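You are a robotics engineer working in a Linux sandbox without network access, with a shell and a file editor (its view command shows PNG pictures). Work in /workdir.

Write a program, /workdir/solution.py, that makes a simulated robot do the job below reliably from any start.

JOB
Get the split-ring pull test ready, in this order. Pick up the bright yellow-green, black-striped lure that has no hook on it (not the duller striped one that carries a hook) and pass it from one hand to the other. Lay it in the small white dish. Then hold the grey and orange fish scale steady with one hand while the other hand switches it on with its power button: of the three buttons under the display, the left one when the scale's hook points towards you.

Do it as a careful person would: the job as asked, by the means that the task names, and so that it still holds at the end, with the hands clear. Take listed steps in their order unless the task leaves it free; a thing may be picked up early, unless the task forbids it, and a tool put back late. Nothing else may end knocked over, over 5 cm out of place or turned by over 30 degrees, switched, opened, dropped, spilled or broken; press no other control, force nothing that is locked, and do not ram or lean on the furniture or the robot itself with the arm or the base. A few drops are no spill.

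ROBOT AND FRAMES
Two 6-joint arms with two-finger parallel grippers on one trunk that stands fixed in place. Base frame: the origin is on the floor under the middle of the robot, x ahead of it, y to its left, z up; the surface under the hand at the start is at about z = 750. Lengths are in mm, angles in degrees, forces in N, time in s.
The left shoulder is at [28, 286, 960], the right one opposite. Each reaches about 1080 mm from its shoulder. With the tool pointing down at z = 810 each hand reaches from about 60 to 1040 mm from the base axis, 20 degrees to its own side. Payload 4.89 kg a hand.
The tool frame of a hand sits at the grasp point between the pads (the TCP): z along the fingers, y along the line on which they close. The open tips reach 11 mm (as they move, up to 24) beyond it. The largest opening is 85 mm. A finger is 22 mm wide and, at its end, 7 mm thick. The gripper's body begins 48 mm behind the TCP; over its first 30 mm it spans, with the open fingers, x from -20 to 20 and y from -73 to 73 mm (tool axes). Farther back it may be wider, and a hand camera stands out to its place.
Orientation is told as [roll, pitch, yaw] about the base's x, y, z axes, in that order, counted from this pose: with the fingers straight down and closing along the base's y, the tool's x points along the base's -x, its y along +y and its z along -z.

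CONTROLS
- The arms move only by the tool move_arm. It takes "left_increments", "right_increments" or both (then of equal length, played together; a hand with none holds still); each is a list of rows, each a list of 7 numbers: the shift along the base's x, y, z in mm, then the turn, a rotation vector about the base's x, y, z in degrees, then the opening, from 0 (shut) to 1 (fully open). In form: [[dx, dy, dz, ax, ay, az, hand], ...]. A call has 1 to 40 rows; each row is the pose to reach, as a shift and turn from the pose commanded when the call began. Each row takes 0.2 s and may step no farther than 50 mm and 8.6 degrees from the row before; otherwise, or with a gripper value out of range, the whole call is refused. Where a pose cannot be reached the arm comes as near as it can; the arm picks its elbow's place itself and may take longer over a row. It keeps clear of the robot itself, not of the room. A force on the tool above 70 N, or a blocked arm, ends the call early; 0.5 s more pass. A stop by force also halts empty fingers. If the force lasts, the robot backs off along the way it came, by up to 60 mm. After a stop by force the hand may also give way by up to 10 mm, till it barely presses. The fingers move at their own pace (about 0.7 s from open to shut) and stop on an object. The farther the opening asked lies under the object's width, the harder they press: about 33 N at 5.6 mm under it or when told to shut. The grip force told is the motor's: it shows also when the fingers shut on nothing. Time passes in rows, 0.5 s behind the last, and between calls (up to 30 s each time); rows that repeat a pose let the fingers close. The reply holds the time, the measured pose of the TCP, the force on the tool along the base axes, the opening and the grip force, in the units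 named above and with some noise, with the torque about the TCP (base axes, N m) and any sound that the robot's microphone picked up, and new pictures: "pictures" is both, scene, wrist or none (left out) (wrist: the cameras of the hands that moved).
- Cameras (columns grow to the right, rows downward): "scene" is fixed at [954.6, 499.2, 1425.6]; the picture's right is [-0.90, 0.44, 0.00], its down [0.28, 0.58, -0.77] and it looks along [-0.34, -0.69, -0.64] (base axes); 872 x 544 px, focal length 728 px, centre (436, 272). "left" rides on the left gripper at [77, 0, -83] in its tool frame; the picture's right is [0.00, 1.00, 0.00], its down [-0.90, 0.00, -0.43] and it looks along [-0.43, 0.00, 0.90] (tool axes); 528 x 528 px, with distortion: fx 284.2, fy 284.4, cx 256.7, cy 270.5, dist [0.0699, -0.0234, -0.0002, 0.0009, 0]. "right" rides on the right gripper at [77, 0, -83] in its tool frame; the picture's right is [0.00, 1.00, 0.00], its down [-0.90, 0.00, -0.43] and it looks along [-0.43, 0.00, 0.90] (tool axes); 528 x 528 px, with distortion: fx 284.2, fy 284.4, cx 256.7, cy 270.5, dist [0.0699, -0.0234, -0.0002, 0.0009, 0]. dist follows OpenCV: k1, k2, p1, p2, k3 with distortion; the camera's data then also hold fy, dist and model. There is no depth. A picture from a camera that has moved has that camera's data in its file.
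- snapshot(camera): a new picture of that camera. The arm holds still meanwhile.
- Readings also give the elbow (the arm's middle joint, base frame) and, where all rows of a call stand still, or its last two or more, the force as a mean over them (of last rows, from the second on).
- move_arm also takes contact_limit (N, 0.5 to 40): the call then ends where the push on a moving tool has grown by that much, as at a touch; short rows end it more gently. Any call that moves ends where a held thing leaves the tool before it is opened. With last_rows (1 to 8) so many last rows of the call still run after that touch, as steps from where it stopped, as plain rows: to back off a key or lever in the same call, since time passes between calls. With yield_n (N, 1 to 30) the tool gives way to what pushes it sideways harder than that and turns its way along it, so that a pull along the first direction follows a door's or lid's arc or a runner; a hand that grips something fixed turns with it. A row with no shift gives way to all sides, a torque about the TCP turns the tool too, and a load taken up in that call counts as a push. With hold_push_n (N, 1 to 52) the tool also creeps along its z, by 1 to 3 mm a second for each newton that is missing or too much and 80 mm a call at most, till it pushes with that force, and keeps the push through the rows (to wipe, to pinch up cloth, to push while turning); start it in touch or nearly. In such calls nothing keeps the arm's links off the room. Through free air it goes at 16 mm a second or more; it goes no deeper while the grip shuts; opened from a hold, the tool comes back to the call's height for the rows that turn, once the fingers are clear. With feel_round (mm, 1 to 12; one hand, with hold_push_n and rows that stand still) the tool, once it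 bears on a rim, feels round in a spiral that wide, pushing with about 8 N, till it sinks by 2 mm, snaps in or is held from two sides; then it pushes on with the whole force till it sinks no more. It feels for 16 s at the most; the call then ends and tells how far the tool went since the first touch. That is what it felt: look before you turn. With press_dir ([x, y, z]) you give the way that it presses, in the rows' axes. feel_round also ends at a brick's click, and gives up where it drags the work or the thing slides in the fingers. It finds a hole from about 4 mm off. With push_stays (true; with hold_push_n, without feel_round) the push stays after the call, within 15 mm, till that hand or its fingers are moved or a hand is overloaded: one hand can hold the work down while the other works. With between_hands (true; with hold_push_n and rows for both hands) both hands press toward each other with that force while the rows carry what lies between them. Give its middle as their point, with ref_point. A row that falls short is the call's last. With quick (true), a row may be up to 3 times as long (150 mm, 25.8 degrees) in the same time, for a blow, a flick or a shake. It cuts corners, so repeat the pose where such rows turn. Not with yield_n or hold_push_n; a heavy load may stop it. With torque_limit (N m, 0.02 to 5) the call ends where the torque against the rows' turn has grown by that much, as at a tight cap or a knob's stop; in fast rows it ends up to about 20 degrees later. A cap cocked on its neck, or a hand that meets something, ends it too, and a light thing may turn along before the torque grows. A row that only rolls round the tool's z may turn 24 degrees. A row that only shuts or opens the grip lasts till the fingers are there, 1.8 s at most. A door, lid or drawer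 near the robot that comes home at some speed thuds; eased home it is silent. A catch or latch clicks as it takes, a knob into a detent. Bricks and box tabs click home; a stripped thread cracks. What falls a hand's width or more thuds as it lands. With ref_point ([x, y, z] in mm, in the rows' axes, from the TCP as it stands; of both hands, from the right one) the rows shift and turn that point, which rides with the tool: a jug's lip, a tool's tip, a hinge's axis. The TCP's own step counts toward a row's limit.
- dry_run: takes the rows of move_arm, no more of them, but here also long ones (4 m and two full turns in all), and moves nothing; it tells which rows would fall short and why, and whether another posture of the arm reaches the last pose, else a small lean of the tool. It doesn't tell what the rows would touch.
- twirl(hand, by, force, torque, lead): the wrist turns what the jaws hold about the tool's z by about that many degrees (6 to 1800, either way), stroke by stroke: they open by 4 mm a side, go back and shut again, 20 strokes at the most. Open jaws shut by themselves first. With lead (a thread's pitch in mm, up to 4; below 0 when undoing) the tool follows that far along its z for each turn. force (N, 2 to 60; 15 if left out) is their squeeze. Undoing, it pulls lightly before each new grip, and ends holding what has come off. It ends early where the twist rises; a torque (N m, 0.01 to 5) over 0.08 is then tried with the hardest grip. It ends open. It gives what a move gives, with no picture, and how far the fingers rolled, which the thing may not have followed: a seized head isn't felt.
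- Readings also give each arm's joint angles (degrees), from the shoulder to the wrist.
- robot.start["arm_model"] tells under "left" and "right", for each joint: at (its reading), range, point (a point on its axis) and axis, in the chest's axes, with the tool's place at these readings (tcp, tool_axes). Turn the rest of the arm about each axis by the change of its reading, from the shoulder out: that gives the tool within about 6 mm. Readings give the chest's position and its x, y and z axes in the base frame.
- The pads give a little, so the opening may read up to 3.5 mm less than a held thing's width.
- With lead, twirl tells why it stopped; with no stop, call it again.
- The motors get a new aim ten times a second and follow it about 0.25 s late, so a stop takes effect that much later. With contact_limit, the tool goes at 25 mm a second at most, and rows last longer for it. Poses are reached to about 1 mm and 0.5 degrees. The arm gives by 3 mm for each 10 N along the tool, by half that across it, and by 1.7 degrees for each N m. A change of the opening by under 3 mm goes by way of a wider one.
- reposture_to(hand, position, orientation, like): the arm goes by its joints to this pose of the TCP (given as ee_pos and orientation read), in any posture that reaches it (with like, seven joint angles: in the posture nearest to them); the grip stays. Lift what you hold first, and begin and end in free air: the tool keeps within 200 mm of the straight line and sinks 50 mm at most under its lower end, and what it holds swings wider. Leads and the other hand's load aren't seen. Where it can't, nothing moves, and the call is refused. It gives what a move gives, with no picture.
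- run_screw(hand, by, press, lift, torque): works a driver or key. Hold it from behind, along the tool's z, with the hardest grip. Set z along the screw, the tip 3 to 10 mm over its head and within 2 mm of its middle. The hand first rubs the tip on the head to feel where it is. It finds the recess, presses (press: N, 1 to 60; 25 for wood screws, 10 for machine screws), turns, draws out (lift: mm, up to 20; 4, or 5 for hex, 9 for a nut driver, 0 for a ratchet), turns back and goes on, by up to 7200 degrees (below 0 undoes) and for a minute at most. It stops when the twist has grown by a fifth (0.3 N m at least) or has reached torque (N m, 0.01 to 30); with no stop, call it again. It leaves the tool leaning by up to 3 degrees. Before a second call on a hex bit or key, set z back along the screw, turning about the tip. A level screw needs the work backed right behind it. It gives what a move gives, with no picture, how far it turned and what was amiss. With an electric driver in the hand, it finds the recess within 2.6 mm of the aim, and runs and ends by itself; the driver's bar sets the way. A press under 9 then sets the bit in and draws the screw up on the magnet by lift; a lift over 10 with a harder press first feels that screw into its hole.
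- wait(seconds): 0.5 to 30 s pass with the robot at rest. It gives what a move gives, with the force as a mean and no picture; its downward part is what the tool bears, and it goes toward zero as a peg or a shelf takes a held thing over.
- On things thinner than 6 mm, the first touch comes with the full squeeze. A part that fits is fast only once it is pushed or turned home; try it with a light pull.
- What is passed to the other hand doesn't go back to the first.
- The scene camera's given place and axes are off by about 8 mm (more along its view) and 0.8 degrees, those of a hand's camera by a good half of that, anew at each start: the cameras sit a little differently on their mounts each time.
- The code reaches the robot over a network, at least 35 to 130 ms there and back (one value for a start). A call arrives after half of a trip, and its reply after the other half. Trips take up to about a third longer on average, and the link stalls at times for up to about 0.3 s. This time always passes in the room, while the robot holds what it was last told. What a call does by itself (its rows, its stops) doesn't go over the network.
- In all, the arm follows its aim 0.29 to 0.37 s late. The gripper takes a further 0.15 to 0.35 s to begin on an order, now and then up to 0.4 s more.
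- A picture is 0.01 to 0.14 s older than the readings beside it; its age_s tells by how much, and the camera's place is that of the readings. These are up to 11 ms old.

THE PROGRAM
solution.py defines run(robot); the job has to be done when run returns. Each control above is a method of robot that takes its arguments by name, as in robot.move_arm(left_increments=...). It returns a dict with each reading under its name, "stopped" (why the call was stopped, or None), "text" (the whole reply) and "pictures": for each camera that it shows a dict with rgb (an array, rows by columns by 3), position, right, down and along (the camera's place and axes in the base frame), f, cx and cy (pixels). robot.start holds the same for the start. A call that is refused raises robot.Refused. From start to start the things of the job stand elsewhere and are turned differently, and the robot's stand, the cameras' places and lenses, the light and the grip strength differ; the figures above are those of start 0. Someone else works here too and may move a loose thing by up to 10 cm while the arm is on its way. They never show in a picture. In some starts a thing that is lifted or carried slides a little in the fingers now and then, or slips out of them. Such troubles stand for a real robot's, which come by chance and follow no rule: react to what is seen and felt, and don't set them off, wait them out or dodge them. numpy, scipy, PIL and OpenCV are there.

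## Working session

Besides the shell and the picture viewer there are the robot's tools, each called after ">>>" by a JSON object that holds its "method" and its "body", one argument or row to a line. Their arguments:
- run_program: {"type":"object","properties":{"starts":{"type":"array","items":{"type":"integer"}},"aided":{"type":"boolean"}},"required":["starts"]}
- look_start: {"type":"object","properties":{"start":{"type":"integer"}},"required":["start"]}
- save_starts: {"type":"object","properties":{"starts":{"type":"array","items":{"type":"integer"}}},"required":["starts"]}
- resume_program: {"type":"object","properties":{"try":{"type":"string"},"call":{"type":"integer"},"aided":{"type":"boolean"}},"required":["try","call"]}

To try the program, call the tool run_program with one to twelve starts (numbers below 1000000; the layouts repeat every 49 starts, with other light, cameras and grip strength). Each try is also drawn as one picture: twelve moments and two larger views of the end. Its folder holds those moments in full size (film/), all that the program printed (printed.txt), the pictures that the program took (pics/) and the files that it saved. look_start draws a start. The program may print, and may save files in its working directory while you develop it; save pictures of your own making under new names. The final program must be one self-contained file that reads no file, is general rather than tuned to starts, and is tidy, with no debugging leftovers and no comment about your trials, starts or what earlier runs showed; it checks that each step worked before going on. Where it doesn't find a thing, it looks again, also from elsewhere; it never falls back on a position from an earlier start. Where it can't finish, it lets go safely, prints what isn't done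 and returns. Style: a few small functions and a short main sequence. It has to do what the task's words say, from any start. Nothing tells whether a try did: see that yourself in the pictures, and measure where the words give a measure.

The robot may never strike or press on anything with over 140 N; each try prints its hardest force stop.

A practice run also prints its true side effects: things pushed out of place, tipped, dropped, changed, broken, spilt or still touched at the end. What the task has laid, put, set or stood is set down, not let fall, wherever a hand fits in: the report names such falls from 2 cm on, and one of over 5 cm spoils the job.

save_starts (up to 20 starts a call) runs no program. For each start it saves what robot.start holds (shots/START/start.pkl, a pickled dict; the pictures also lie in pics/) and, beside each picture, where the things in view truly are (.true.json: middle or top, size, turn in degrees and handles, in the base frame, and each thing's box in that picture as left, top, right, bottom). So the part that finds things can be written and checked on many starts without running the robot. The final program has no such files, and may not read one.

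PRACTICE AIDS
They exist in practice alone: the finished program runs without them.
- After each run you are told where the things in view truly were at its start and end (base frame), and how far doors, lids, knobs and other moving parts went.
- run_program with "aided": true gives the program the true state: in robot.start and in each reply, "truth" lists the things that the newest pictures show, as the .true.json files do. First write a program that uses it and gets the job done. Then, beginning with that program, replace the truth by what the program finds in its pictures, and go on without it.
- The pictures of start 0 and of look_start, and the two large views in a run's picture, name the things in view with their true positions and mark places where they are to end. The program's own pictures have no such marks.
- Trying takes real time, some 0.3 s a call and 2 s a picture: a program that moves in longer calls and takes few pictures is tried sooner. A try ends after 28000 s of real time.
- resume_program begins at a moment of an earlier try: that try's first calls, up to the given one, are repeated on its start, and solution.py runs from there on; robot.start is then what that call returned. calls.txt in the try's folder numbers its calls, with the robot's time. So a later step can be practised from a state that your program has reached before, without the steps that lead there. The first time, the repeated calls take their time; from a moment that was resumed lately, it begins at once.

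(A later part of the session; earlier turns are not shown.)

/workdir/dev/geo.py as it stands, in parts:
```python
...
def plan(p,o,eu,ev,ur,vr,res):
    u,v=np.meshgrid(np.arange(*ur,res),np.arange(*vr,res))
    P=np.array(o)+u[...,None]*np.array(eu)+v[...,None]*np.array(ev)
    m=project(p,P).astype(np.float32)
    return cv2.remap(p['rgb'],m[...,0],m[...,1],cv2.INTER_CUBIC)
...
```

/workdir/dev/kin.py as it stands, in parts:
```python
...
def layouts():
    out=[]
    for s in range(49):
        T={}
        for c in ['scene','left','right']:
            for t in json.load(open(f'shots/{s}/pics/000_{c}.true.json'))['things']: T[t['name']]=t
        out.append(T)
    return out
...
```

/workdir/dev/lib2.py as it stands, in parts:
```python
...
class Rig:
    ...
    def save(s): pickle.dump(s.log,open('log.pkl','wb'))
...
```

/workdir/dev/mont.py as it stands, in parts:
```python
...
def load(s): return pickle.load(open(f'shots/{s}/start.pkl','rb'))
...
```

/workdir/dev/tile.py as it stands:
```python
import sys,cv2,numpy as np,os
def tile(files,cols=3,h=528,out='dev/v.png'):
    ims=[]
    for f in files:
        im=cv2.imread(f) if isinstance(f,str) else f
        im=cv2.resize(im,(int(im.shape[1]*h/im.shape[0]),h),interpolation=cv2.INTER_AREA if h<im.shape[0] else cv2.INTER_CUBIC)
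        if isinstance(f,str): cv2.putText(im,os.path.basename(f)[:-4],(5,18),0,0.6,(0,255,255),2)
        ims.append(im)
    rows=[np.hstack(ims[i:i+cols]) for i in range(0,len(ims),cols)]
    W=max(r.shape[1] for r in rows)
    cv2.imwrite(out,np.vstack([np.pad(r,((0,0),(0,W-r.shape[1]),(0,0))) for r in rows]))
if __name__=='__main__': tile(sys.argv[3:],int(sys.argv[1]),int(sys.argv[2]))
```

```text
truly, at the start (base frame, mm): lime lure middle [613.0, 293.0, 756.0], turned -162.0 degrees; trinket dish middle [682.0, 47.0, 762.0], turned -114.0 degrees; fish scale middle [966.0, -6.0, 764.0], turned -115.0 degrees; scale power button middle [967.0, 12.0, 780.0], slid to -0.0 (shut 0.0, open 2.0)
truly, at the end (base frame, mm): lime lure middle [688.0, 48.0, 768.0], turned 7.0 degrees; trinket dish middle [682.0, 47.0, 762.0], turned -114.0 degrees; fish scale middle [965.0, -7.0, 764.0], turned -115.0 degrees; scale power button middle [966.0, 11.0, 780.0], slid to -0.0 (shut 0.0, open 2.0); battery lid catch middle [896.0, 8.0, 778.0], turned to -0.0 degrees (shut 0.0, open 30.0); scale ring middle [876.0, 33.0, 764.0], turned to 15.1 degrees (shut -100.0, open 100.0); load stem middle [886.0, 29.0, 764.0], slid to -0.0 (shut -1.0, open 6.0); battery lid middle [915.0, 15.0, 778.0], turned to -0.0 degrees (shut 0.0, open 120.0); scale hook middle [853.0, 46.0, 757.0], turned to -1.7 degrees (shut -100.0, open 100.0); scale zero button middle [959.0, -5.0, 780.0], slid to -0.0 (shut 0.0, open 2.0); scale unit button middle [951.0, -21.0, 780.0], slid to -0.0 (shut 0.0, open 2.0); split ring middle [972.0, 145.0, 756.0], turned 175.0 degrees; small link pack middle [1017.0, 115.0, 754.0], turned -77.0 degrees; treble hook middle [958.0, 146.0, 757.0], turned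 175.0 degrees; link pack lid middle [1053.0, 120.0, 760.0], turned to -0.0 degrees (shut 0.0, open 170.0); small breakaway link middle [1050.0, 106.0, 753.0], turned 43.0 degrees
truly, parts that move: scale power button slides from 0 (shut) to 2 (open) mm: -0 at the start, -0 to 1.4 on the way, -0 at the end; scale hook turns from -100 (shut) to 100 (open) degrees: -0.1 at the start, -1.9 to -0.1 on the way, -1.7 at the end; load stem slides from -1 (shut) to 6 (open) mm: -0 at the start, -0 to -0 on the way, -0 at the end; battery lid turns from 0 (shut) to 120 (open) degrees: -0 at the start, -0 to -0 on the way, -0 at the end; scale ring turns from -100 (shut) to 100 (open) degrees: 15.1 at the start, 15.1 to 15.1 on the way, 15.1 at the end; scale unit button slides from 0 (shut) to 2 (open) mm: -0 at the start, -0 to -0 on the way, -0 at the end; scale zero button slides from 0 (shut) to 2 (open) mm: -0 at the start, -0 to -0 on the way, -0 at the end; scroll wheel turns from 0 (shut) to 360 (open) degrees: 0 at the start, 0 to 0 on the way, 0 at the end
-- touch 12.1 stopped in row 8 (left hand): the force on the tool changed by as much None
shut left 14.7 rel [ 6.4 -0.2 19.2] yaw -161.0 tilt 2 gap 23.5 z 756.0
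lift left 16.0 rel [ 7.  -0.  18.6] yaw -160.0 tilt 6 gap 23.5 z 806.0
present left 23.6 rel [ 7.  -0.4 17.6] yaw 25.0 tilt 86 gap 23.5 z 901.0
in left 27.1 rel [ 7.1  0.1 17.6] yaw 25.0 tilt 86 gap 23.5 z 900.0
taken right 34.4 rel [-21.7   2.4  17. ] yaw 24.0 tilt 85 gap 17.2 z 903.0
overdish right 38.3 rel [-21.7   2.   16.5] yaw 2.0 tilt 174 gap 17.2 z 856.0
low right 39.5 rel [-21.1   2.7  16.2] yaw 5.0 tilt 174 gap 17.2 z 793.0
-- lay 42.7 stopped in row 13 (right hand): the force on the tool changed by as mu None
touch z 788.1
laid [6. 1. 6.]
slide 10 az 62
gap 72.1 [-0.3, -0.5, 0.5]
MOVED slide fish scale [966.0, -7.0, 765.0] [955.0, -3.0, 765.0] -115.0 -115.0
-- press 66.5 stopped in row 19 (left hand): the force on the tool changed by as muc click
press [-0.7 -0.3 -2. ]
MOVED unslide fish scale [955.0, -2.0, 765.0] [965.0, -7.0, 765.0] -115.0 -115.0

start 47: the program ran to its end; ended at 68 s after 33 calls; force stops 0; side effects: none; picture: runs/009_start47/film.png
truly, at the start (base frame, mm): lime lure middle [532.0, 256.0, 756.0], turned -86.0 degrees; trinket dish middle [523.0, 60.0, 762.0], turned -14.0 degrees; fish scale middle [890.0, -4.0, 764.0], turned -85.0 degrees; scale power button middle [882.0, 13.0, 780.0], slid to -0.0 (shut 0.0, open 2.0); scale hook middle [766.0, -14.0, 757.0], turned to -0.1 degrees (shut -100.0, open 100.0); treble hook middle [850.0, 196.0, 757.0], turned 170.0 degrees; load stem middle [803.0, -11.0, 764.0], slid to -0.0 (shut -1.0, open 6.0); treble hook middle [858.0, 146.0, 757.0], turned 175.0 degrees; battery lid middle [836.0, -9.0, 778.0], turned to -0.0 degrees (shut 0.0, open 120.0); shad lure middle [884.0, 181.0, 757.0], turned -99.0 degrees; scale unit button middle [885.0, -22.0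, 780.0], slid to -0.0 (shut 0.0, open 2.0); scale zero button middle [883.0, -4.0, 780.0], slid to -0.0 (shut 0.0, open 2.0)
truly, at the end (base frame, mm): lime lure middle [526.0, 60.0, 768.0], turned 1.0 degrees; trinket dish middle [523.0, 60.0, 762.0], turned -14.0 degrees; fish scale middle [890.0, -4.0, 764.0], turned -85.0 degrees; scale power button middle [882.0, 13.0, 780.0], slid to -0.0 (shut 0.0, open 2.0); battery lid catch middle [823.0, -25.0, 778.0], turned to -0.0 degrees (shut 0.0, open 30.0); scale ring middle [793.0, -13.0, 764.0], turned to 15.1 degrees (shut -100.0, open 100.0); load stem middle [803.0, -12.0, 764.0], slid to -0.0 (shut -1.0, open 6.0); battery lid middle [836.0, -9.0, 778.0], turned to -0.0 degrees (shut 0.0, open 120.0); scale hook middle [766.0, -14.0, 757.0], turned to -0.5 degrees (shut -100.0, open 100.0); scale zero button middle [884.0, -5.0, 780.0], slid to -0.0 (shut 0.0, open 2.0); scale unit button middle [885.0, -22.0, 780.0], slid to -0.0 (shut 0.0, open 2.0); split ring middle [872.0, 145.0, 756.0], turned 175.0 degrees; treble hook middle [858.0, 146.0, 757.0], turned 175.0 degrees; small link pack middle [917.0, 115.0, 754.0], turned -77.0 degrees; link pack lid middle [953.0, 120.0, 760.0], turned to -0.0 degrees (shut 0.0, open 170.0); small breakaway link middle [950.0, 106.0, 753.0], turned 43.0 degrees
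truly, parts that move: scale power button slides from 0 (shut) to 2 (open) mm: -0 at the start, -0 to 1.4 on the way, -0 at the end; scale hook turns from -100 (shut) to 100 (open) degrees: -0.1 at the start, -0.7 to -0.1 on the way, -0.5 at the end; load stem slides from -1 (shut) to 6 (open) mm: -0 at the start, -0 to -0 on the way, -0 at the end; battery lid turns from 0 (shut) to 120 (open) degrees: -0 at the start, -0 to -0 on the way, -0 at the end; scale unit button slides from 0 (shut) to 2 (open) mm: -0 at the start, -0 to -0 on the way, -0 at the end; scale zero button slides from 0 (shut) to 2 (open) mm: -0 at the start, -0 to -0 on the way, -0 at the end; scale ring turns from -100 (shut) to 100 (open) degrees: 15.1 at the start, 15 to 15.1 on the way, 15.1 at the end; link pack lid turns from 0 (shut) to 170 (open) degrees: -0 at the start, -0 to -0 on the way, -0 at the end
-- touch 9.7 stopped in row 8 (left hand): the force on the tool changed by as much None
shut left 12.4 rel [ 8.9  0.2 19.4] yaw -86.0 tilt 1 gap 23.7 z 756.0
lift left 13.6 rel [ 8.9  0.1 19.3] yaw -86.0 tilt 1 gap 23.7 z 806.0
present left 19.2 rel [ 8.8 -0.1 19.1] yaw 24.0 tilt 79 gap 23.7 z 900.0
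in left 22.9 rel [ 8.6 -0.1 19. ] yaw 24.0 tilt 79 gap 23.7 z 900.0
taken right 31.7 rel [-19.9   2.3  15.6] yaw 24.0 tilt 79 gap 18.1 z 903.0
overdish right 35.6 rel [-19.2   2.2  15.1] yaw 0.0 tilt 179 gap 18.1 z 856.0
low right 36.7 rel [-19.4   1.8  15.3] yaw 0.0 tilt 179 gap 18.1 z 794.0
-- lay 40.2 stopped in row 14 (right hand): the force on the tool changed by as mu None
touch z 786.5
laid [3. 0. 6.]
slide 0 az 80
gap 71.8 [-0.7, -0.2, 0.4]
-- press 62.5 stopped in row 19 (left hand): the force on the tool changed by as muc click
press [-0.4  0.8 -1.8]

start 26: the program ran to its end; ended at 69 s after 33 calls; force stops 0; side effects: none; picture: runs/009_start26/film.png
truly, at the start (base frame, mm): lime lure middle [478.0, 165.0, 756.0], turned 135.0 degrees; trinket dish middle [661.0, 23.0, 762.0], turned -107.0 degrees; fish scale middle [882.0, -41.0, 764.0], turned -109.0 degrees; scale power button middle [882.0, -22.0, 780.0], slid to -0.0 (shut 0.0, open 2.0); treble hook middle [850.0, 146.0, 757.0], turned 170.0 degrees; scale hook middle [765.0, -1.0, 757.0], turned to -0.1 degrees (shut -100.0, open 100.0); treble hook middle [858.0, 96.0, 757.0], turned 175.0 degrees; battery lid middle [830.0, -24.0, 778.0], turned to -0.0 degrees (shut 0.0, open 120.0); scale ring middle [790.0, -10.0, 764.0], turned to 15.1 degrees (shut -100.0, open 100.0); load stem middle [800.0, -13.0, 764.0], slid to -0.0 (shut -1.0, open 6.0); shad lure middle [884.0, 131.0, 757.0], turned -99.0 degrees; scale unit button middle [870.0, -56.0, 780.0], slid to -0.0 (shut 0.0, open 2.0); scale zero button middle [876.0, -39.0, 780.0], slid to -0.0 (shut 0.0, open 2.0); mouse pad middle [959.0, -245.0, 751.0], turned -91.0 degrees; computer mouse middle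 [978.0, -223.0, 771.0], turned -80.0 degrees; charging cord middle [860.0, 465.0, 755.0]
truly, at the end (base frame, mm): lime lure middle [662.0, 22.0, 768.0], turned -4.0 degrees; trinket dish middle [660.0, 23.0, 762.0], turned -108.0 degrees; fish scale middle [882.0, -41.0, 764.0], turned -109.0 degrees; scale power button middle [882.0, -23.0, 780.0], slid to -0.0 (shut 0.0, open 2.0); battery lid catch middle [812.0, -33.0, 778.0], turned to -0.0 degrees (shut 0.0, open 30.0); scale ring middle [790.0, -10.0, 764.0], turned to 15.1 degrees (shut -100.0, open 100.0); load stem middle [800.0, -13.0, 764.0], slid to -0.0 (shut -1.0, open 6.0); battery lid middle [831.0, -24.0, 778.0], turned to -0.0 degrees (shut 0.0, open 120.0); scale hook middle [765.0, -1.0, 757.0], turned to -0.3 degrees (shut -100.0, open 100.0); scale zero button middle [876.0, -39.0, 780.0], slid to -0.0 (shut 0.0, open 2.0); scale unit button middle [871.0, -56.0, 780.0], slid to -0.0 (shut 0.0, open 2.0); link pack lid middle [953.0, 70.0, 760.0], turned to -0.0 degrees (shut 0.0, open 170.0); small link pack middle [917.0, 65.0, 754.0], turned -77.0 degrees; split ring middle [872.0, 95.0, 756.0], turned 175.0 degrees; small breakaway link middle [950.0, 56.0, 753.0], turned 43.0 degrees; treble hook middle [858.0, 96.0, 757.0], turned 175.0 degrees
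truly, parts that move: scale power button slides from 0 (shut) to 2 (open) mm: -0 at the start, -0 to 1.4 on the way, -0 at the end; scale hook turns from -100 (shut) to 100 (open) degrees: -0.1 at the start, -0.4 to -0.1 on the way, -0.3 at the end; battery lid turns from 0 (shut) to 120 (open) degrees: -0 at the start, -0 to -0 on the way, -0 at the end; scale ring turns from -100 (shut) to 100 (open) degrees: 15.1 at the start, 15.1 to 15.1 on the way, 15.1 at the end; load stem slides from -1 (shut) to 6 (open) mm: -0 at the start, -0 to -0 on the way, -0 at the end; scale unit button slides from 0 (shut) to 2 (open) mm: -0 at the start, -0 to -0 on the way, -0 at the end; scale zero button slides from 0 (shut) to 2 (open) mm: -0 at the start, -0 to -0 on the way, -0 at the end; battery lid catch turns from 0 (shut) to 30 (open) degrees: -0 at the start, -0 to -0 on the way, -0 at the end
-- touch 11.1 stopped in row 8 (left hand): the force on the tool changed by as much None
shut left 13.9 rel [ 6.5 -0.  19.2] yaw 136.0 tilt 1 gap 23.6 z 756.0
lift left 15.0 rel [ 7.1  0.  18.9] yaw 136.0 tilt 1 gap 23.6 z 806.0
present left 20.5 rel [ 6.4  0.3 18.3] yaw 25.0 tilt 87 gap 23.6 z 901.0
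in left 24.1 rel [ 6.2  0.5 17.4] yaw 25.0 tilt 87 gap 23.6 z 901.0
taken right 33.0 rel [-15.4   1.8  15.9] yaw 25.0 tilt 88 gap 19.6 z 904.0
overdish right 37.0 rel [-14.8   1.5  16.4] yaw -4.0 tilt 172 gap 19.6 z 853.0
low right 38.1 rel [-15.6   1.9  16.3] yaw -4.0 tilt 172 gap 19.6 z 791.0
-- lay 41.3 stopped in row 13 (right hand): the force on the tool changed by as mu None
touch z 788.8
laid [ 1. -1.  6.]
slide 0 az 80
gap 71.9 [0.1, -0.7, -0.7]
-- press 63.5 stopped in row 19 (left hand): the force on the tool changed by as muc click
press [ 1.1  0.8 -1.7]
```

```bash
cd /workdir; python3 - <<'E'
import pickle
L=pickle.load(open('runs/009_start7/log.pkl','rb'))
for r in L[:7]: print(r['tag'],r['left_ee_pos'],r['left_orientation'],r['left_joint angles'],r['stopped'],'|',r['text'][:330].replace('\n',' '))
print(L[1]['text'])
d=pickle.load(open('shots/7/start.pkl','rb')); print(d['arm_model']['left']['range'])
E
```

```text
park [533.3, 172.3, 999.6] [0.0, 0.0, 0.0] [13.1, 6.9, 0.0, 104.1, 111.0, 90.0, 13.0] None | t: 1.8 left_ee_pos: [533.3, 172.3, 999.6] left_orientation: [0.0, 0.0, 0.0] left_force: [0.2, -0.2, 0.2] left_moment: [0.01, -0.01, 0.0] left_finger_gap: 85.1 left_gripper_force: 0.0 left_joint angles: [13.1, 6.9, 0.0, 104.1, 111.0, 90.0, 13.0] left_elbow: [108.4, 402.8, 1380.1] right_ee_pos: [600.1, -398.4, 950.4] right_orienta
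over850 [563.5, 0.6, 851.2] [-0.3, -0.1, 156.7] [28.1, 31.7, 0.0, 93.8, 125.4, 90.3, -175.2] None | t: 7.8 left_ee_pos: [563.5, 0.6, 851.2] left_orientation: [-0.3, -0.1, 156.7] left_force: [-0.3, 0.1, -0.4] left_moment: [0.0, 0.01, -0.02] left_finger_gap: 85.1 left_gripper_force: 0.1 left_joint angles: [28.1, 31.7, 0.0, 93.8, 125.4, 90.3, -175.2] left_elbow: [254.3, 308.3, 1320.3] right_ee_pos: [600.0, -398.3, 950.5] right_or
over800 [562.3, -0.9, 833.7] [-0.3, -0.1, 156.3] [28.2, 33.1, 0.0, 94.6, 127.6, 90.2, -175.5] None | t: 9.5 left_ee_pos: [562.3, -0.9, 833.7] left_orientation: [-0.3, -0.1, 156.3] left_force: [0.3, 1.2, -0.6] left_moment: [0.02, 0.02, -0.01] left_finger_gap: 48.5 left_gripper_force: 0.1 left_joint angles: [28.2, 33.1, 0.0, 94.6, 127.6, 90.2, -175.5] left_elbow: [259.4, 305.0, 1315.4] left hand out of reach, approached as far as
down [562.7, -2.3, 808.0] [-0.5, 0.3, 156.3] [28.5, 35.4, 0.0, 95.6, 131.2, 90.5, -175.3] None | t: 11.6 left_ee_pos: [562.7, -2.3, 808.0] left_orientation: [-0.5, 0.3, 156.3] left_force: [0.2, 0.5, -0.3] left_moment: [0.01, 0.0, -0.02] left_finger_gap: 48.5 left_gripper_force: 0.0 left_joint angles: [28.5, 35.4, 0.0, 95.6, 131.2, 90.5, -175.3] left_elbow: [276.0, 296.8, 1307.4] left hand out of reach, approached as far as 
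touch [562.5, -3.2, 793.8] [-0.5, 0.3, 156.3] [28.5, 36.7, 0.0, 95.9, 132.8, 90.5, -175.2] None | t: 14.0 left_ee_pos: [562.5, -3.2, 793.8] left_orientation: [-0.5, 0.3, 156.3] left_force: [-0.4, 0.1, 0.8] left_moment: [-0.01, 0.0, -0.01] left_finger_gap: 48.5 left_gripper_force: 0.1 left_joint angles: [28.5, 36.7, 0.0, 95.9, 132.8, 90.5, -175.2] left_elbow: [279.8, 293.1, 1298.2] right_ee_pos: [600.1, -398.3, 950.5] right_o
around [562.2, -3.2, 798.0] [-0.5, 0.3, 156.3] [28.5, 36.3, 0.0, 95.8, 132.4, 90.5, -175.2] None | t: 14.9 left_ee_pos: [562.2, -3.2, 798.0] left_orientation: [-0.5, 0.3, 156.3] left_force: [0.5, -0.9, -0.2] left_moment: [0.01, -0.01, 0.02] left_finger_gap: 48.5 left_gripper_force: 0.1 left_joint angles: [28.5, 36.3, 0.0, 95.8, 132.4, 90.5, -175.2] left_elbow: [277.1, 293.5, 1300.7] right_ee_pos: [600.1, -398.3, 950.5] right_
shut [562.2, -3.2, 798.1] [-0.5, 0.3, 156.3] [28.5, 36.3, 0.0, 95.8, 132.4, 90.5, -175.2] None | t: 17.1 left_ee_pos: [562.2, -3.2, 798.1] left_orientation: [-0.5, 0.3, 156.3] left_force: [-0.1, -0.5, 0.0] left_mean force: [-0.13, -0.16, 0.01] left_moment: [0.01, -0.01, 0.0] left_finger_gap: 0.0 left_gripper_force: 27.4 left_joint angles: [28.5, 36.3, 0.0, 95.8, 132.4, 90.5, -175.2] left_elbow: [277.1, 293.5, 1300.7] right_
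t: 7.8
left_ee_pos: [563.5, 0.6, 851.2]
left_orientation: [-0.3, -0.1, 156.7]
left_force: [-0.3, 0.1, -0.4]
left_moment: [0.0, 0.01, -0.02]
left_finger_gap: 85.1
left_gripper_force: 0.1
left_joint angles: [28.1, 31.7, 0.0, 93.8, 125.4, 90.3, -175.2]
left_elbow: [254.3, 308.3, 1320.3]
right_ee_pos: [600.0, -398.3, 950.5]
right_orientation: [0.0, 0.0, 0.0]
right_force: [-0.3, 0.0, -0.7]
right_moment: [0.0, -0.01, -0.02]
right_finger_gap: 85.5
right_gripper_force: 0.1
right_joint angles: [-12.0, 10.6, 0.0, 107.6, 118.2, 90.0, -12.0]
right_elbow: [137.7, -431.1, 1377.0]
left joints allow a turn about the tool's z of: [0.0, -350.0]
chest position: [0.0, -0.0, 960.0]
chest axes: [[1.0, 0.0, 0.0], [0.0, 1.0, 0.0], [0.0, 0.0, 1.0]]
[[-170.0, 170.0], [-95.0, 112.0], [0.0, 0.0], [2.0, 164.0], [-66.0, 273.0], [-170.0, 170.0], [-175.0, 175.0]]
```

View /workdir/runs/009_start7/film.png

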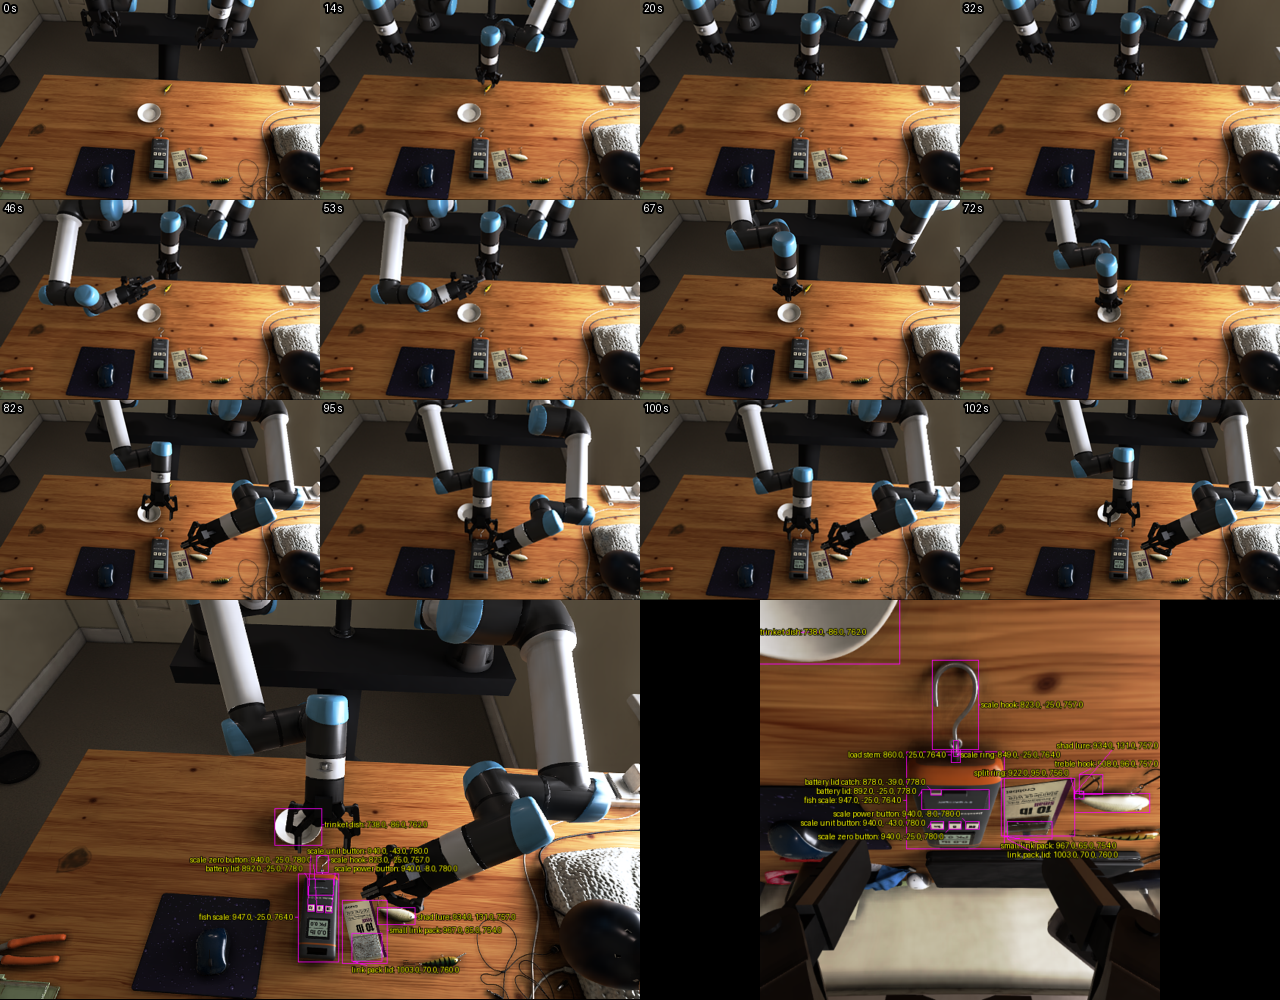

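```bash
cd /workdir; cat > dev/logs.py <<'E'
import pickle,glob,numpy as np,cv2,sys
sys.path.insert(0,'dev')
from tile import tile
def logs(pat):
    for f in sorted(glob.glob(f'runs/{pat}/log.pkl')):
        s=int(f.split('start')[1].split('/')[0]); yield s,pickle.load(open(f,'rb'))
def show(pat,want,cols,h,starts=None,crop=None):
    ims=[]
    for s,L in logs(pat):
        if starts and s not in starts: continue
        for tag,cam in want:
            rs=[r for r in L if r.get('tag')==tag and cam in r.get('pictures',{})]
            im=rs[-1]['pictures'][cam]['rgb'][:,:,::-1].copy() if rs else np.zeros((528,528,3),np.uint8)
            if crop: im=im[crop[0]:crop[1],crop[2]:crop[3]].copy()
            cv2.putText(im,f'{s} {tag} {cam[0]}',(4,16),0,.5,(255,255,0),1); ims.append(im)
    tile(ims,cols,h)
E
python3 -c "
import sys; sys.path.insert(0,'dev')
from logs import *
show('009*',[('over850','left'),('over800','left'),('lift','left'),('present','left'),('present','right'),('near','right'),('taken','right')],7,280,[1,2,4,21,47],(110,450,90,430))"
```

```text
(no output)
```

View /workdir/dev/v.png

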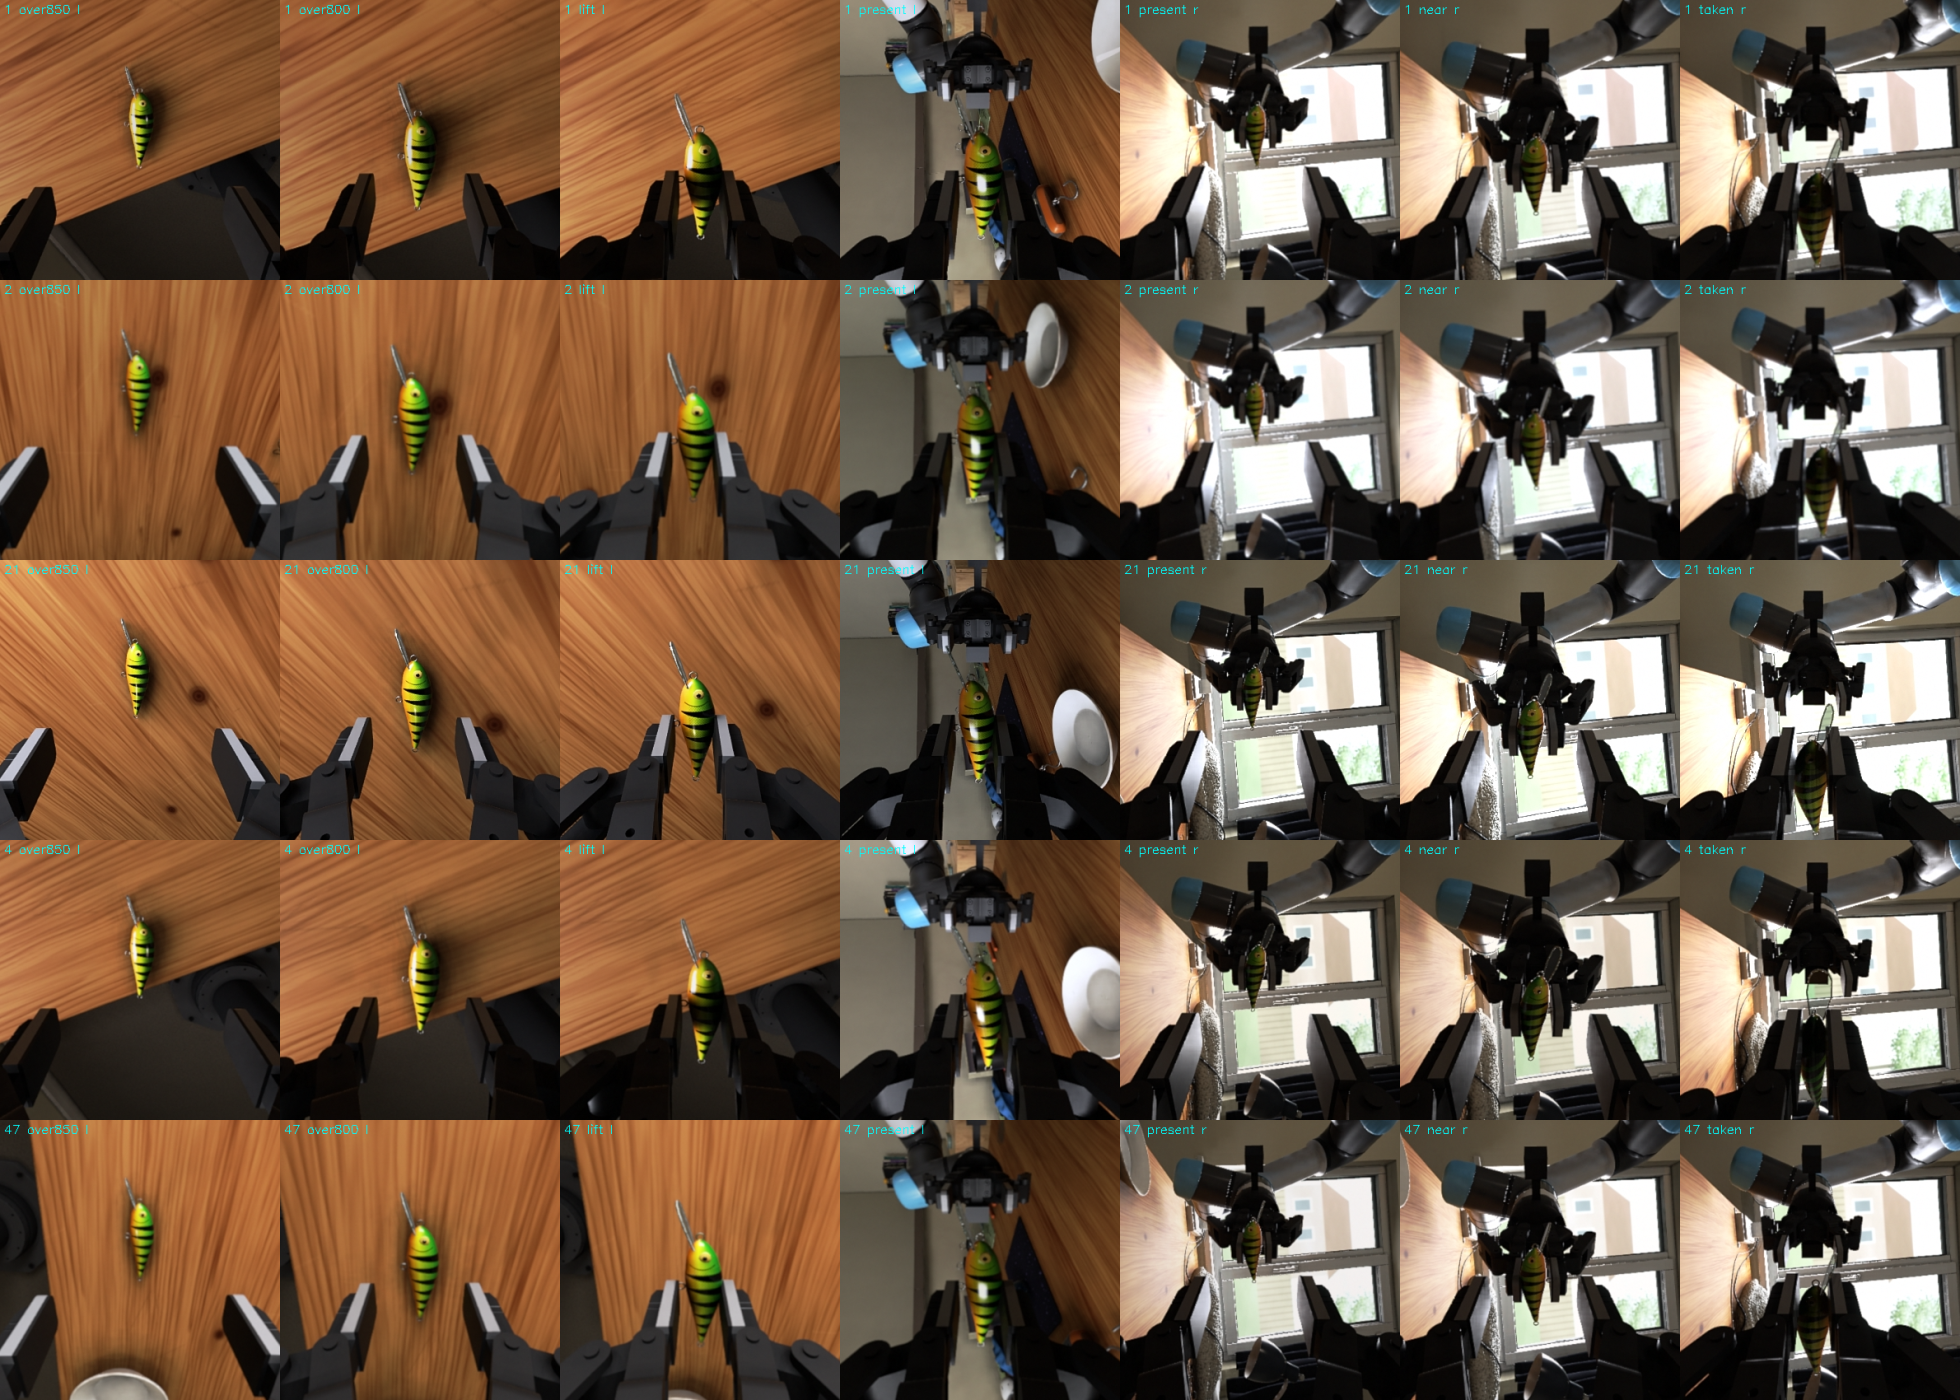

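```bash
cd /workdir; cat > dev/b7.py <<'E'
import sys; sys.path.insert(0,'dev')
from logs import *
import geo,kin
ims=[]
for s,L in logs('009*'):
    col=[]
    for tag in('scalelook','hover','pressed'):
        r=[r for r in L if r.get('tag')==tag][-1]; S={t['name']:t for t in r['truth']}['fish scale']
        F=kin.rot([0,0,1],S['yaw']+90); p=r['pictures']['left']
        col.append(geo.plan(p,[*S['centre'][:2],780],-F[:,1],-F[:,0],(-48,48),(-95,105),.6)[:,:,::-1])
    ims.append(np.vstack(col))
a=np.hstack(ims); ims=[]
for s,T in enumerate(kin.layouts()[:48]):
    S=T['fish scale'];F=kin.rot([0,0,1],S['yaw']+90); p=pickle.load(open(f'shots/{s}/start.pkl','rb'))['pictures']['scene']
    ims.append(geo.plan(p,[*S['centre'][:2],780],-F[:,1],-F[:,0],(-48,48),(-95,105),1.2)[:,:,::-1])
cv2.imwrite('dev/v.png',np.vstack([a,np.hstack(ims[:24]),np.hstack(ims[24:])]))
E
python3 dev/b7.py
```

```text
(no output)
```

View /workdir/dev/v.png

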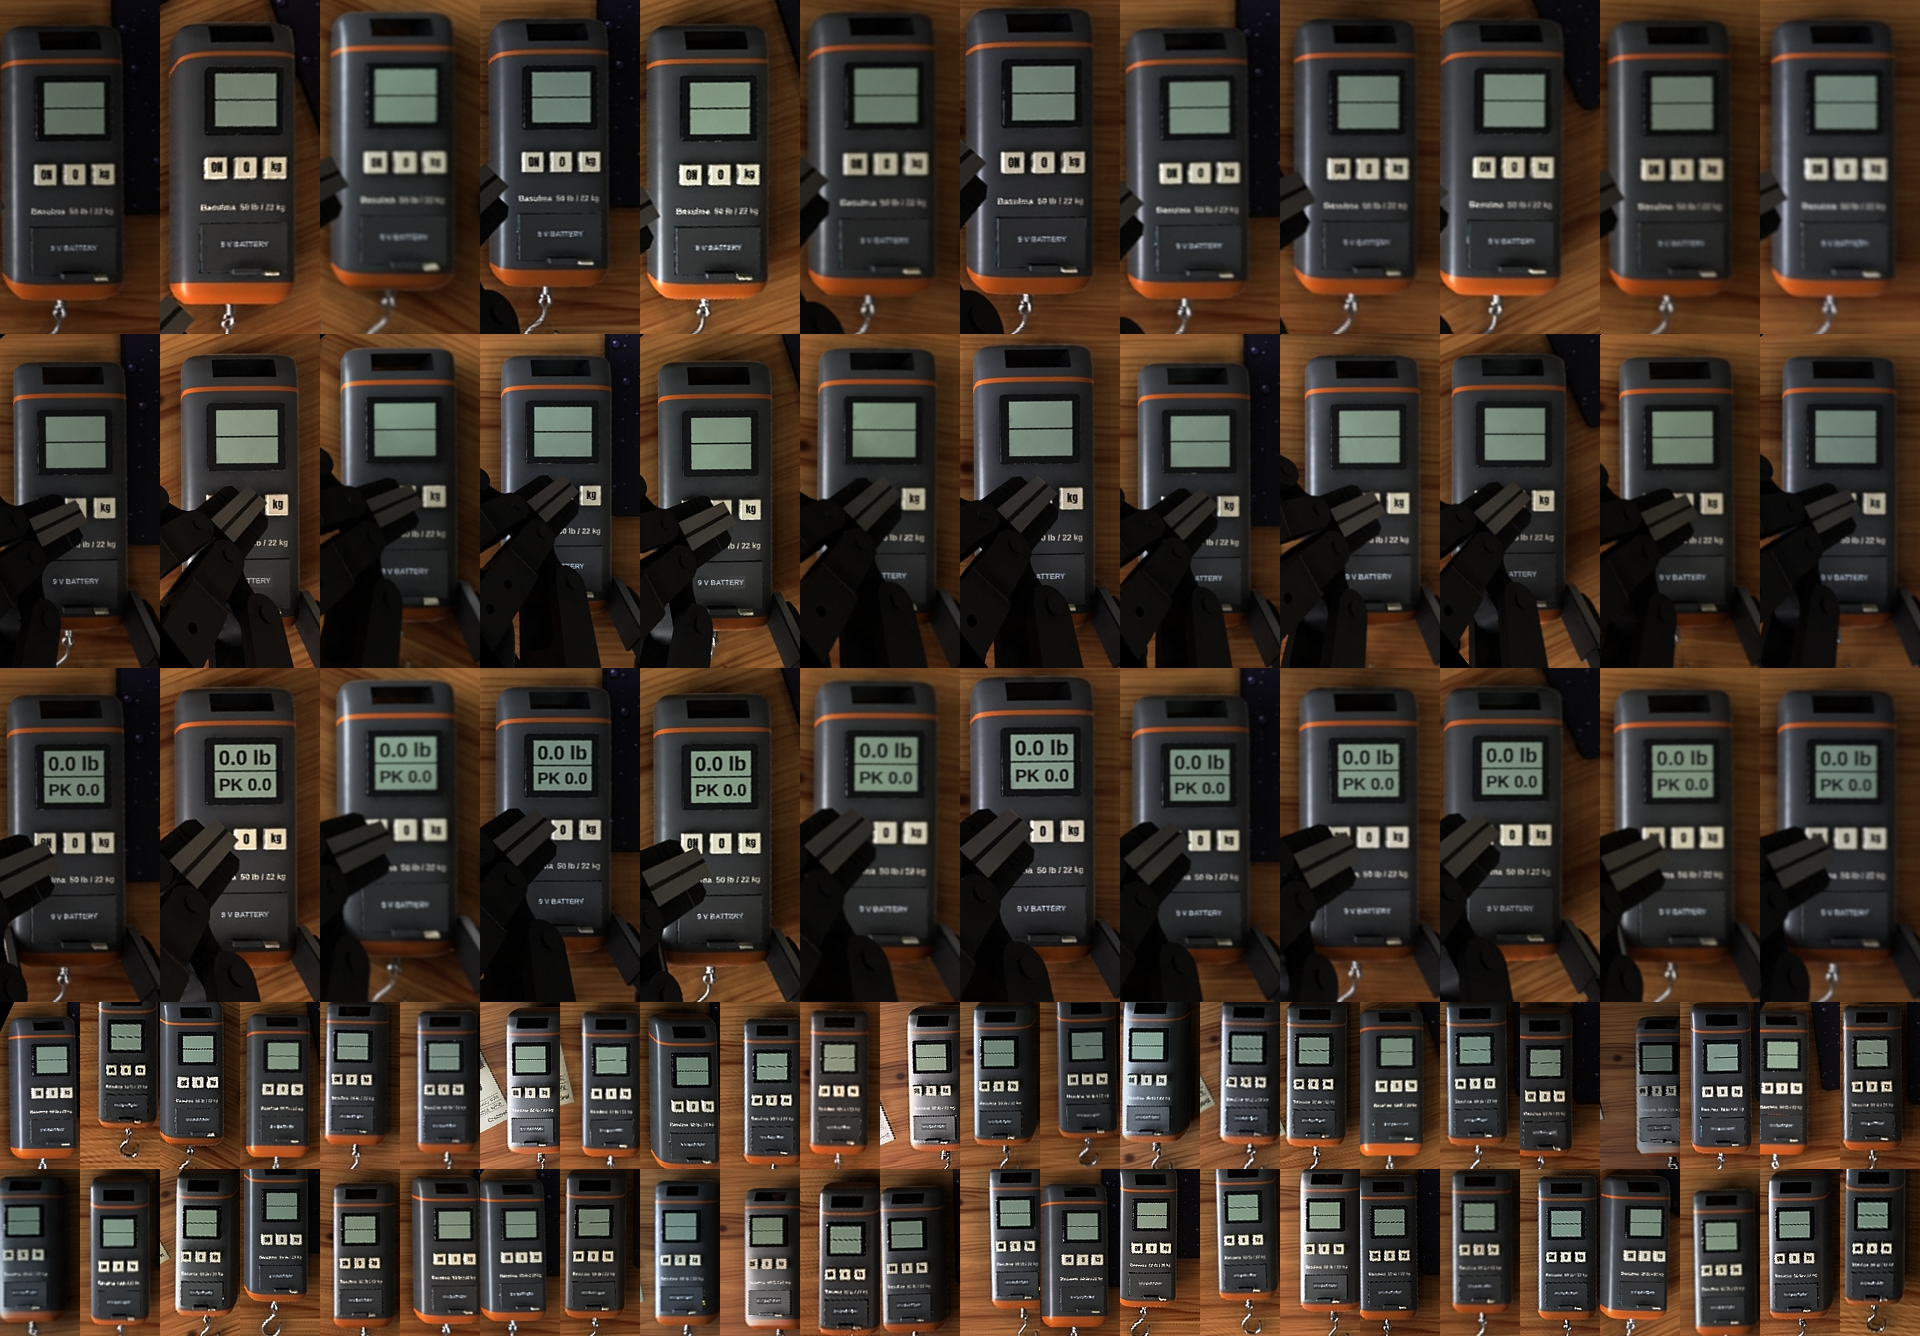

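```bash
cd /workdir; cat > dev/see.py <<'E'
import cv2
import numpy as np
from scipy.optimize import minimize
from scipy.spatial.transform import Rotation

SIDE = {"left": 1, "right": -1}
DOWN = np.diag([-1.0, 1.0, -1.0])
UP = np.array([0.0, 0.0, 1.0])
TABLE = 750.0
MOUNT = np.array([77.0, 0.0, -83.0])
LENS = np.array([[0.0, 1.0, 0.0], [-0.9025, 0.0, -0.4306], [-0.4306, 0.0, 0.9025]])
PAD_EDGES = [((11, 44, 11), (11, 48, 11), (0, 0, 1), 12), ((7, 42.5, 11), (-6, 42.5, 11), (0, -1, 0), 8),
             ((-9.5, 42.5, 6), (-9.5, 42.5, -16), (0, -1, 0), 12), ((11, 49.7, 9), (11, 49.7, 5), (0, 1, 0), 4)]

def turn(*vector):
    return Rotation.from_rotvec(vector, degrees=True).as_matrix()

def placed(picture, position, axes):
    right, down, along = LENS @ axes.T
    return dict(picture, position=position, right=right, down=down, along=along)

def colours(picture, points):
    x, y, z = np.moveaxis((points - picture["position"]) @ np.c_[picture["right"], picture["down"], picture["along"]], -1, 0)
    x, y = np.clip([x, y] / np.maximum(z, 1e-3), -2, 2)
    k1, k2, p1, p2, k3 = picture.get("dist", np.zeros(5))
    r = np.minimum(x * x + y * y, 2.5)
    gain = 1 + r * (k1 + r * (k2 + r * k3))
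    column = picture["cx"] + picture["f"] * (x * gain + 2 * p1 * x * y + p2 * (r + 2 * x * x))
    row = picture["cy"] + picture.get("fy", picture["f"]) * (y * gain + 2 * p2 * x * y + p1 * (r + 2 * y * y))
    return cv2.remap(np.float32(picture["rgb"]), np.float32(column), np.float32(row), cv2.INTER_LINEAR)

def find_mount(picture):
    edges = [(point * [1, side, 1], np.multiply(out, [1, side, 1])) for side in (-1, 1)
             for a, b, out, count in PAD_EDGES for point in np.linspace(a, b, count)]
    points, outward = np.moveaxis(np.array(edges), 1, 0)
    red = cv2.GaussianBlur(np.sqrt(np.float32(picture["rgb"][..., 0])), (0, 0), 1)
    view = placed(dict(picture, rgb=red), np.zeros(3), np.eye(3))

    def contrast(mounts):
        seen = points - mounts.reshape(-1, 1, 3)
        return np.clip(colours(view, seen + 0.9 * outward) - colours(view, seen - 0.9 * outward), -1, 8).mean(1)

    best = MOUNT
    for span, step in ((15, 1.0), (2, 0.2)):
        mounts = best + np.mgrid[-span:span:step, -span:span:step, -span:span:step].reshape(3, -1).T
        scores = contrast(mounts)
        best = mounts[scores.argmax()]
    return best, scores.max()

def grid(middle, yaw, length, width, step):
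    u, v = np.mgrid[-length:length + step / 2:step, -width:width + step / 2:step]
    return middle + np.dstack([u, v, 0 * u]) @ turn(0, 0, yaw).T
E
cat > dev/b8.py <<'E'
import sys; sys.path.insert(0,'dev')
from logs import *
from see import *
import time
np.set_printoptions(precision=2,suppress=True,linewidth=200)
X={}
t=time.time()
for s in range(49):
    d=pickle.load(open(f'shots/{s}/start.pkl','rb'))
    for h in SIDE: X[s,h]=find_mount(d['pictures'][h])
print(time.time()-t)
pickle.dump(X,open('dev/mounts.pkl','wb'))
A=np.array([[*(m-MOUNT),c] for m,c in X.values()]); print(A.mean(0),A.std(0),A.min(0),A.max(0))
acc=[]
for s,L in logs('009*'):
    r=[r for r in L if r.get('tag')=='over850'][0]
    m2,c2=find_mount(r['pictures']['left']); print(s,X[s,'left'][0]-MOUNT,X[s,'left'][1],m2-X[s,'left'][0],c2)
    r=[r for r in L if r.get('tag')=='scalelook'][-1]; T={t['name']:t for t in r['truth']}; S=T['fish scale']
    R=Rotation.from_euler('xyz',r['left_orientation'],degrees=True).as_matrix()@DOWN
    v=placed(r['pictures']['left'],r['left_ee_pos']+R@X[s,'left'][0],R)
    acc.append(colours(v,grid(np.r_[S['centre'][:2],780],S['yaw']+90,60,40,.25))[::-1,::-1,::-1])
m=np.mean(acc,0); np.save('dev/face.npy',m)
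cv2.imwrite('dev/v.png',np.vstack([np.hstack(acc[:6]),np.hstack(acc[6:11]+[m])]).astype(np.uint8))
E
python3 dev/b8.py
```

```text
74.74765467643738
[0.38 0.21 1.5  4.37] [3.42 2.87 4.91 0.96] [-8.8  -7.4  -7.6   2.21] [ 8.    7.2  14.8   6.19]
1 [ 6.4 -0.8  2.6] 3.171584 [ 3.4  1.8 -4.2] 2.6538718
17 [ 0.2 -3.2  2.6] 6.04234 [ 0.2  0.  -0.6] 3.965967
2 [-2.4  2.8 -1. ] 4.525556 [-0.8  0.  -1.2] 3.1574032
21 [ 2.8  2.2 -7.6] 5.3964534 [-0.2  0.  -1.4] 3.283798
26 [ 5. -3.  0.] 3.9996881 [-4.6 -2.4  6.2] 3.0652542
28 [-3.6  0.8  2.8] 5.292666 [ 0.2  0.  -0.4] 4.815257
32 [-3.8  2.4  6.2] 5.530293 [-0.2  0.2  0.4] 5.4934373
37 [ 5.6 -0.6 -2. ] 5.5798097 [ 0.   0.  -0.2] 5.4704022
4 [ 0.2 -2.2 -3.6] 2.2421803 [-9.2 -6.  13.8] 1.8451748
44 [3.2 3.2 2.4] 5.320158 [-18.4  -9.    5.8] 2.4387178
47 [ 2.4 -1.  -1. ] 3.5228937 [-1.2 -0.2 -1. ] 2.7946348
7 [ 0.6 -0.8 -0.6] 5.460388 [ 3.6  2.  -4.8] 2.2444906
```

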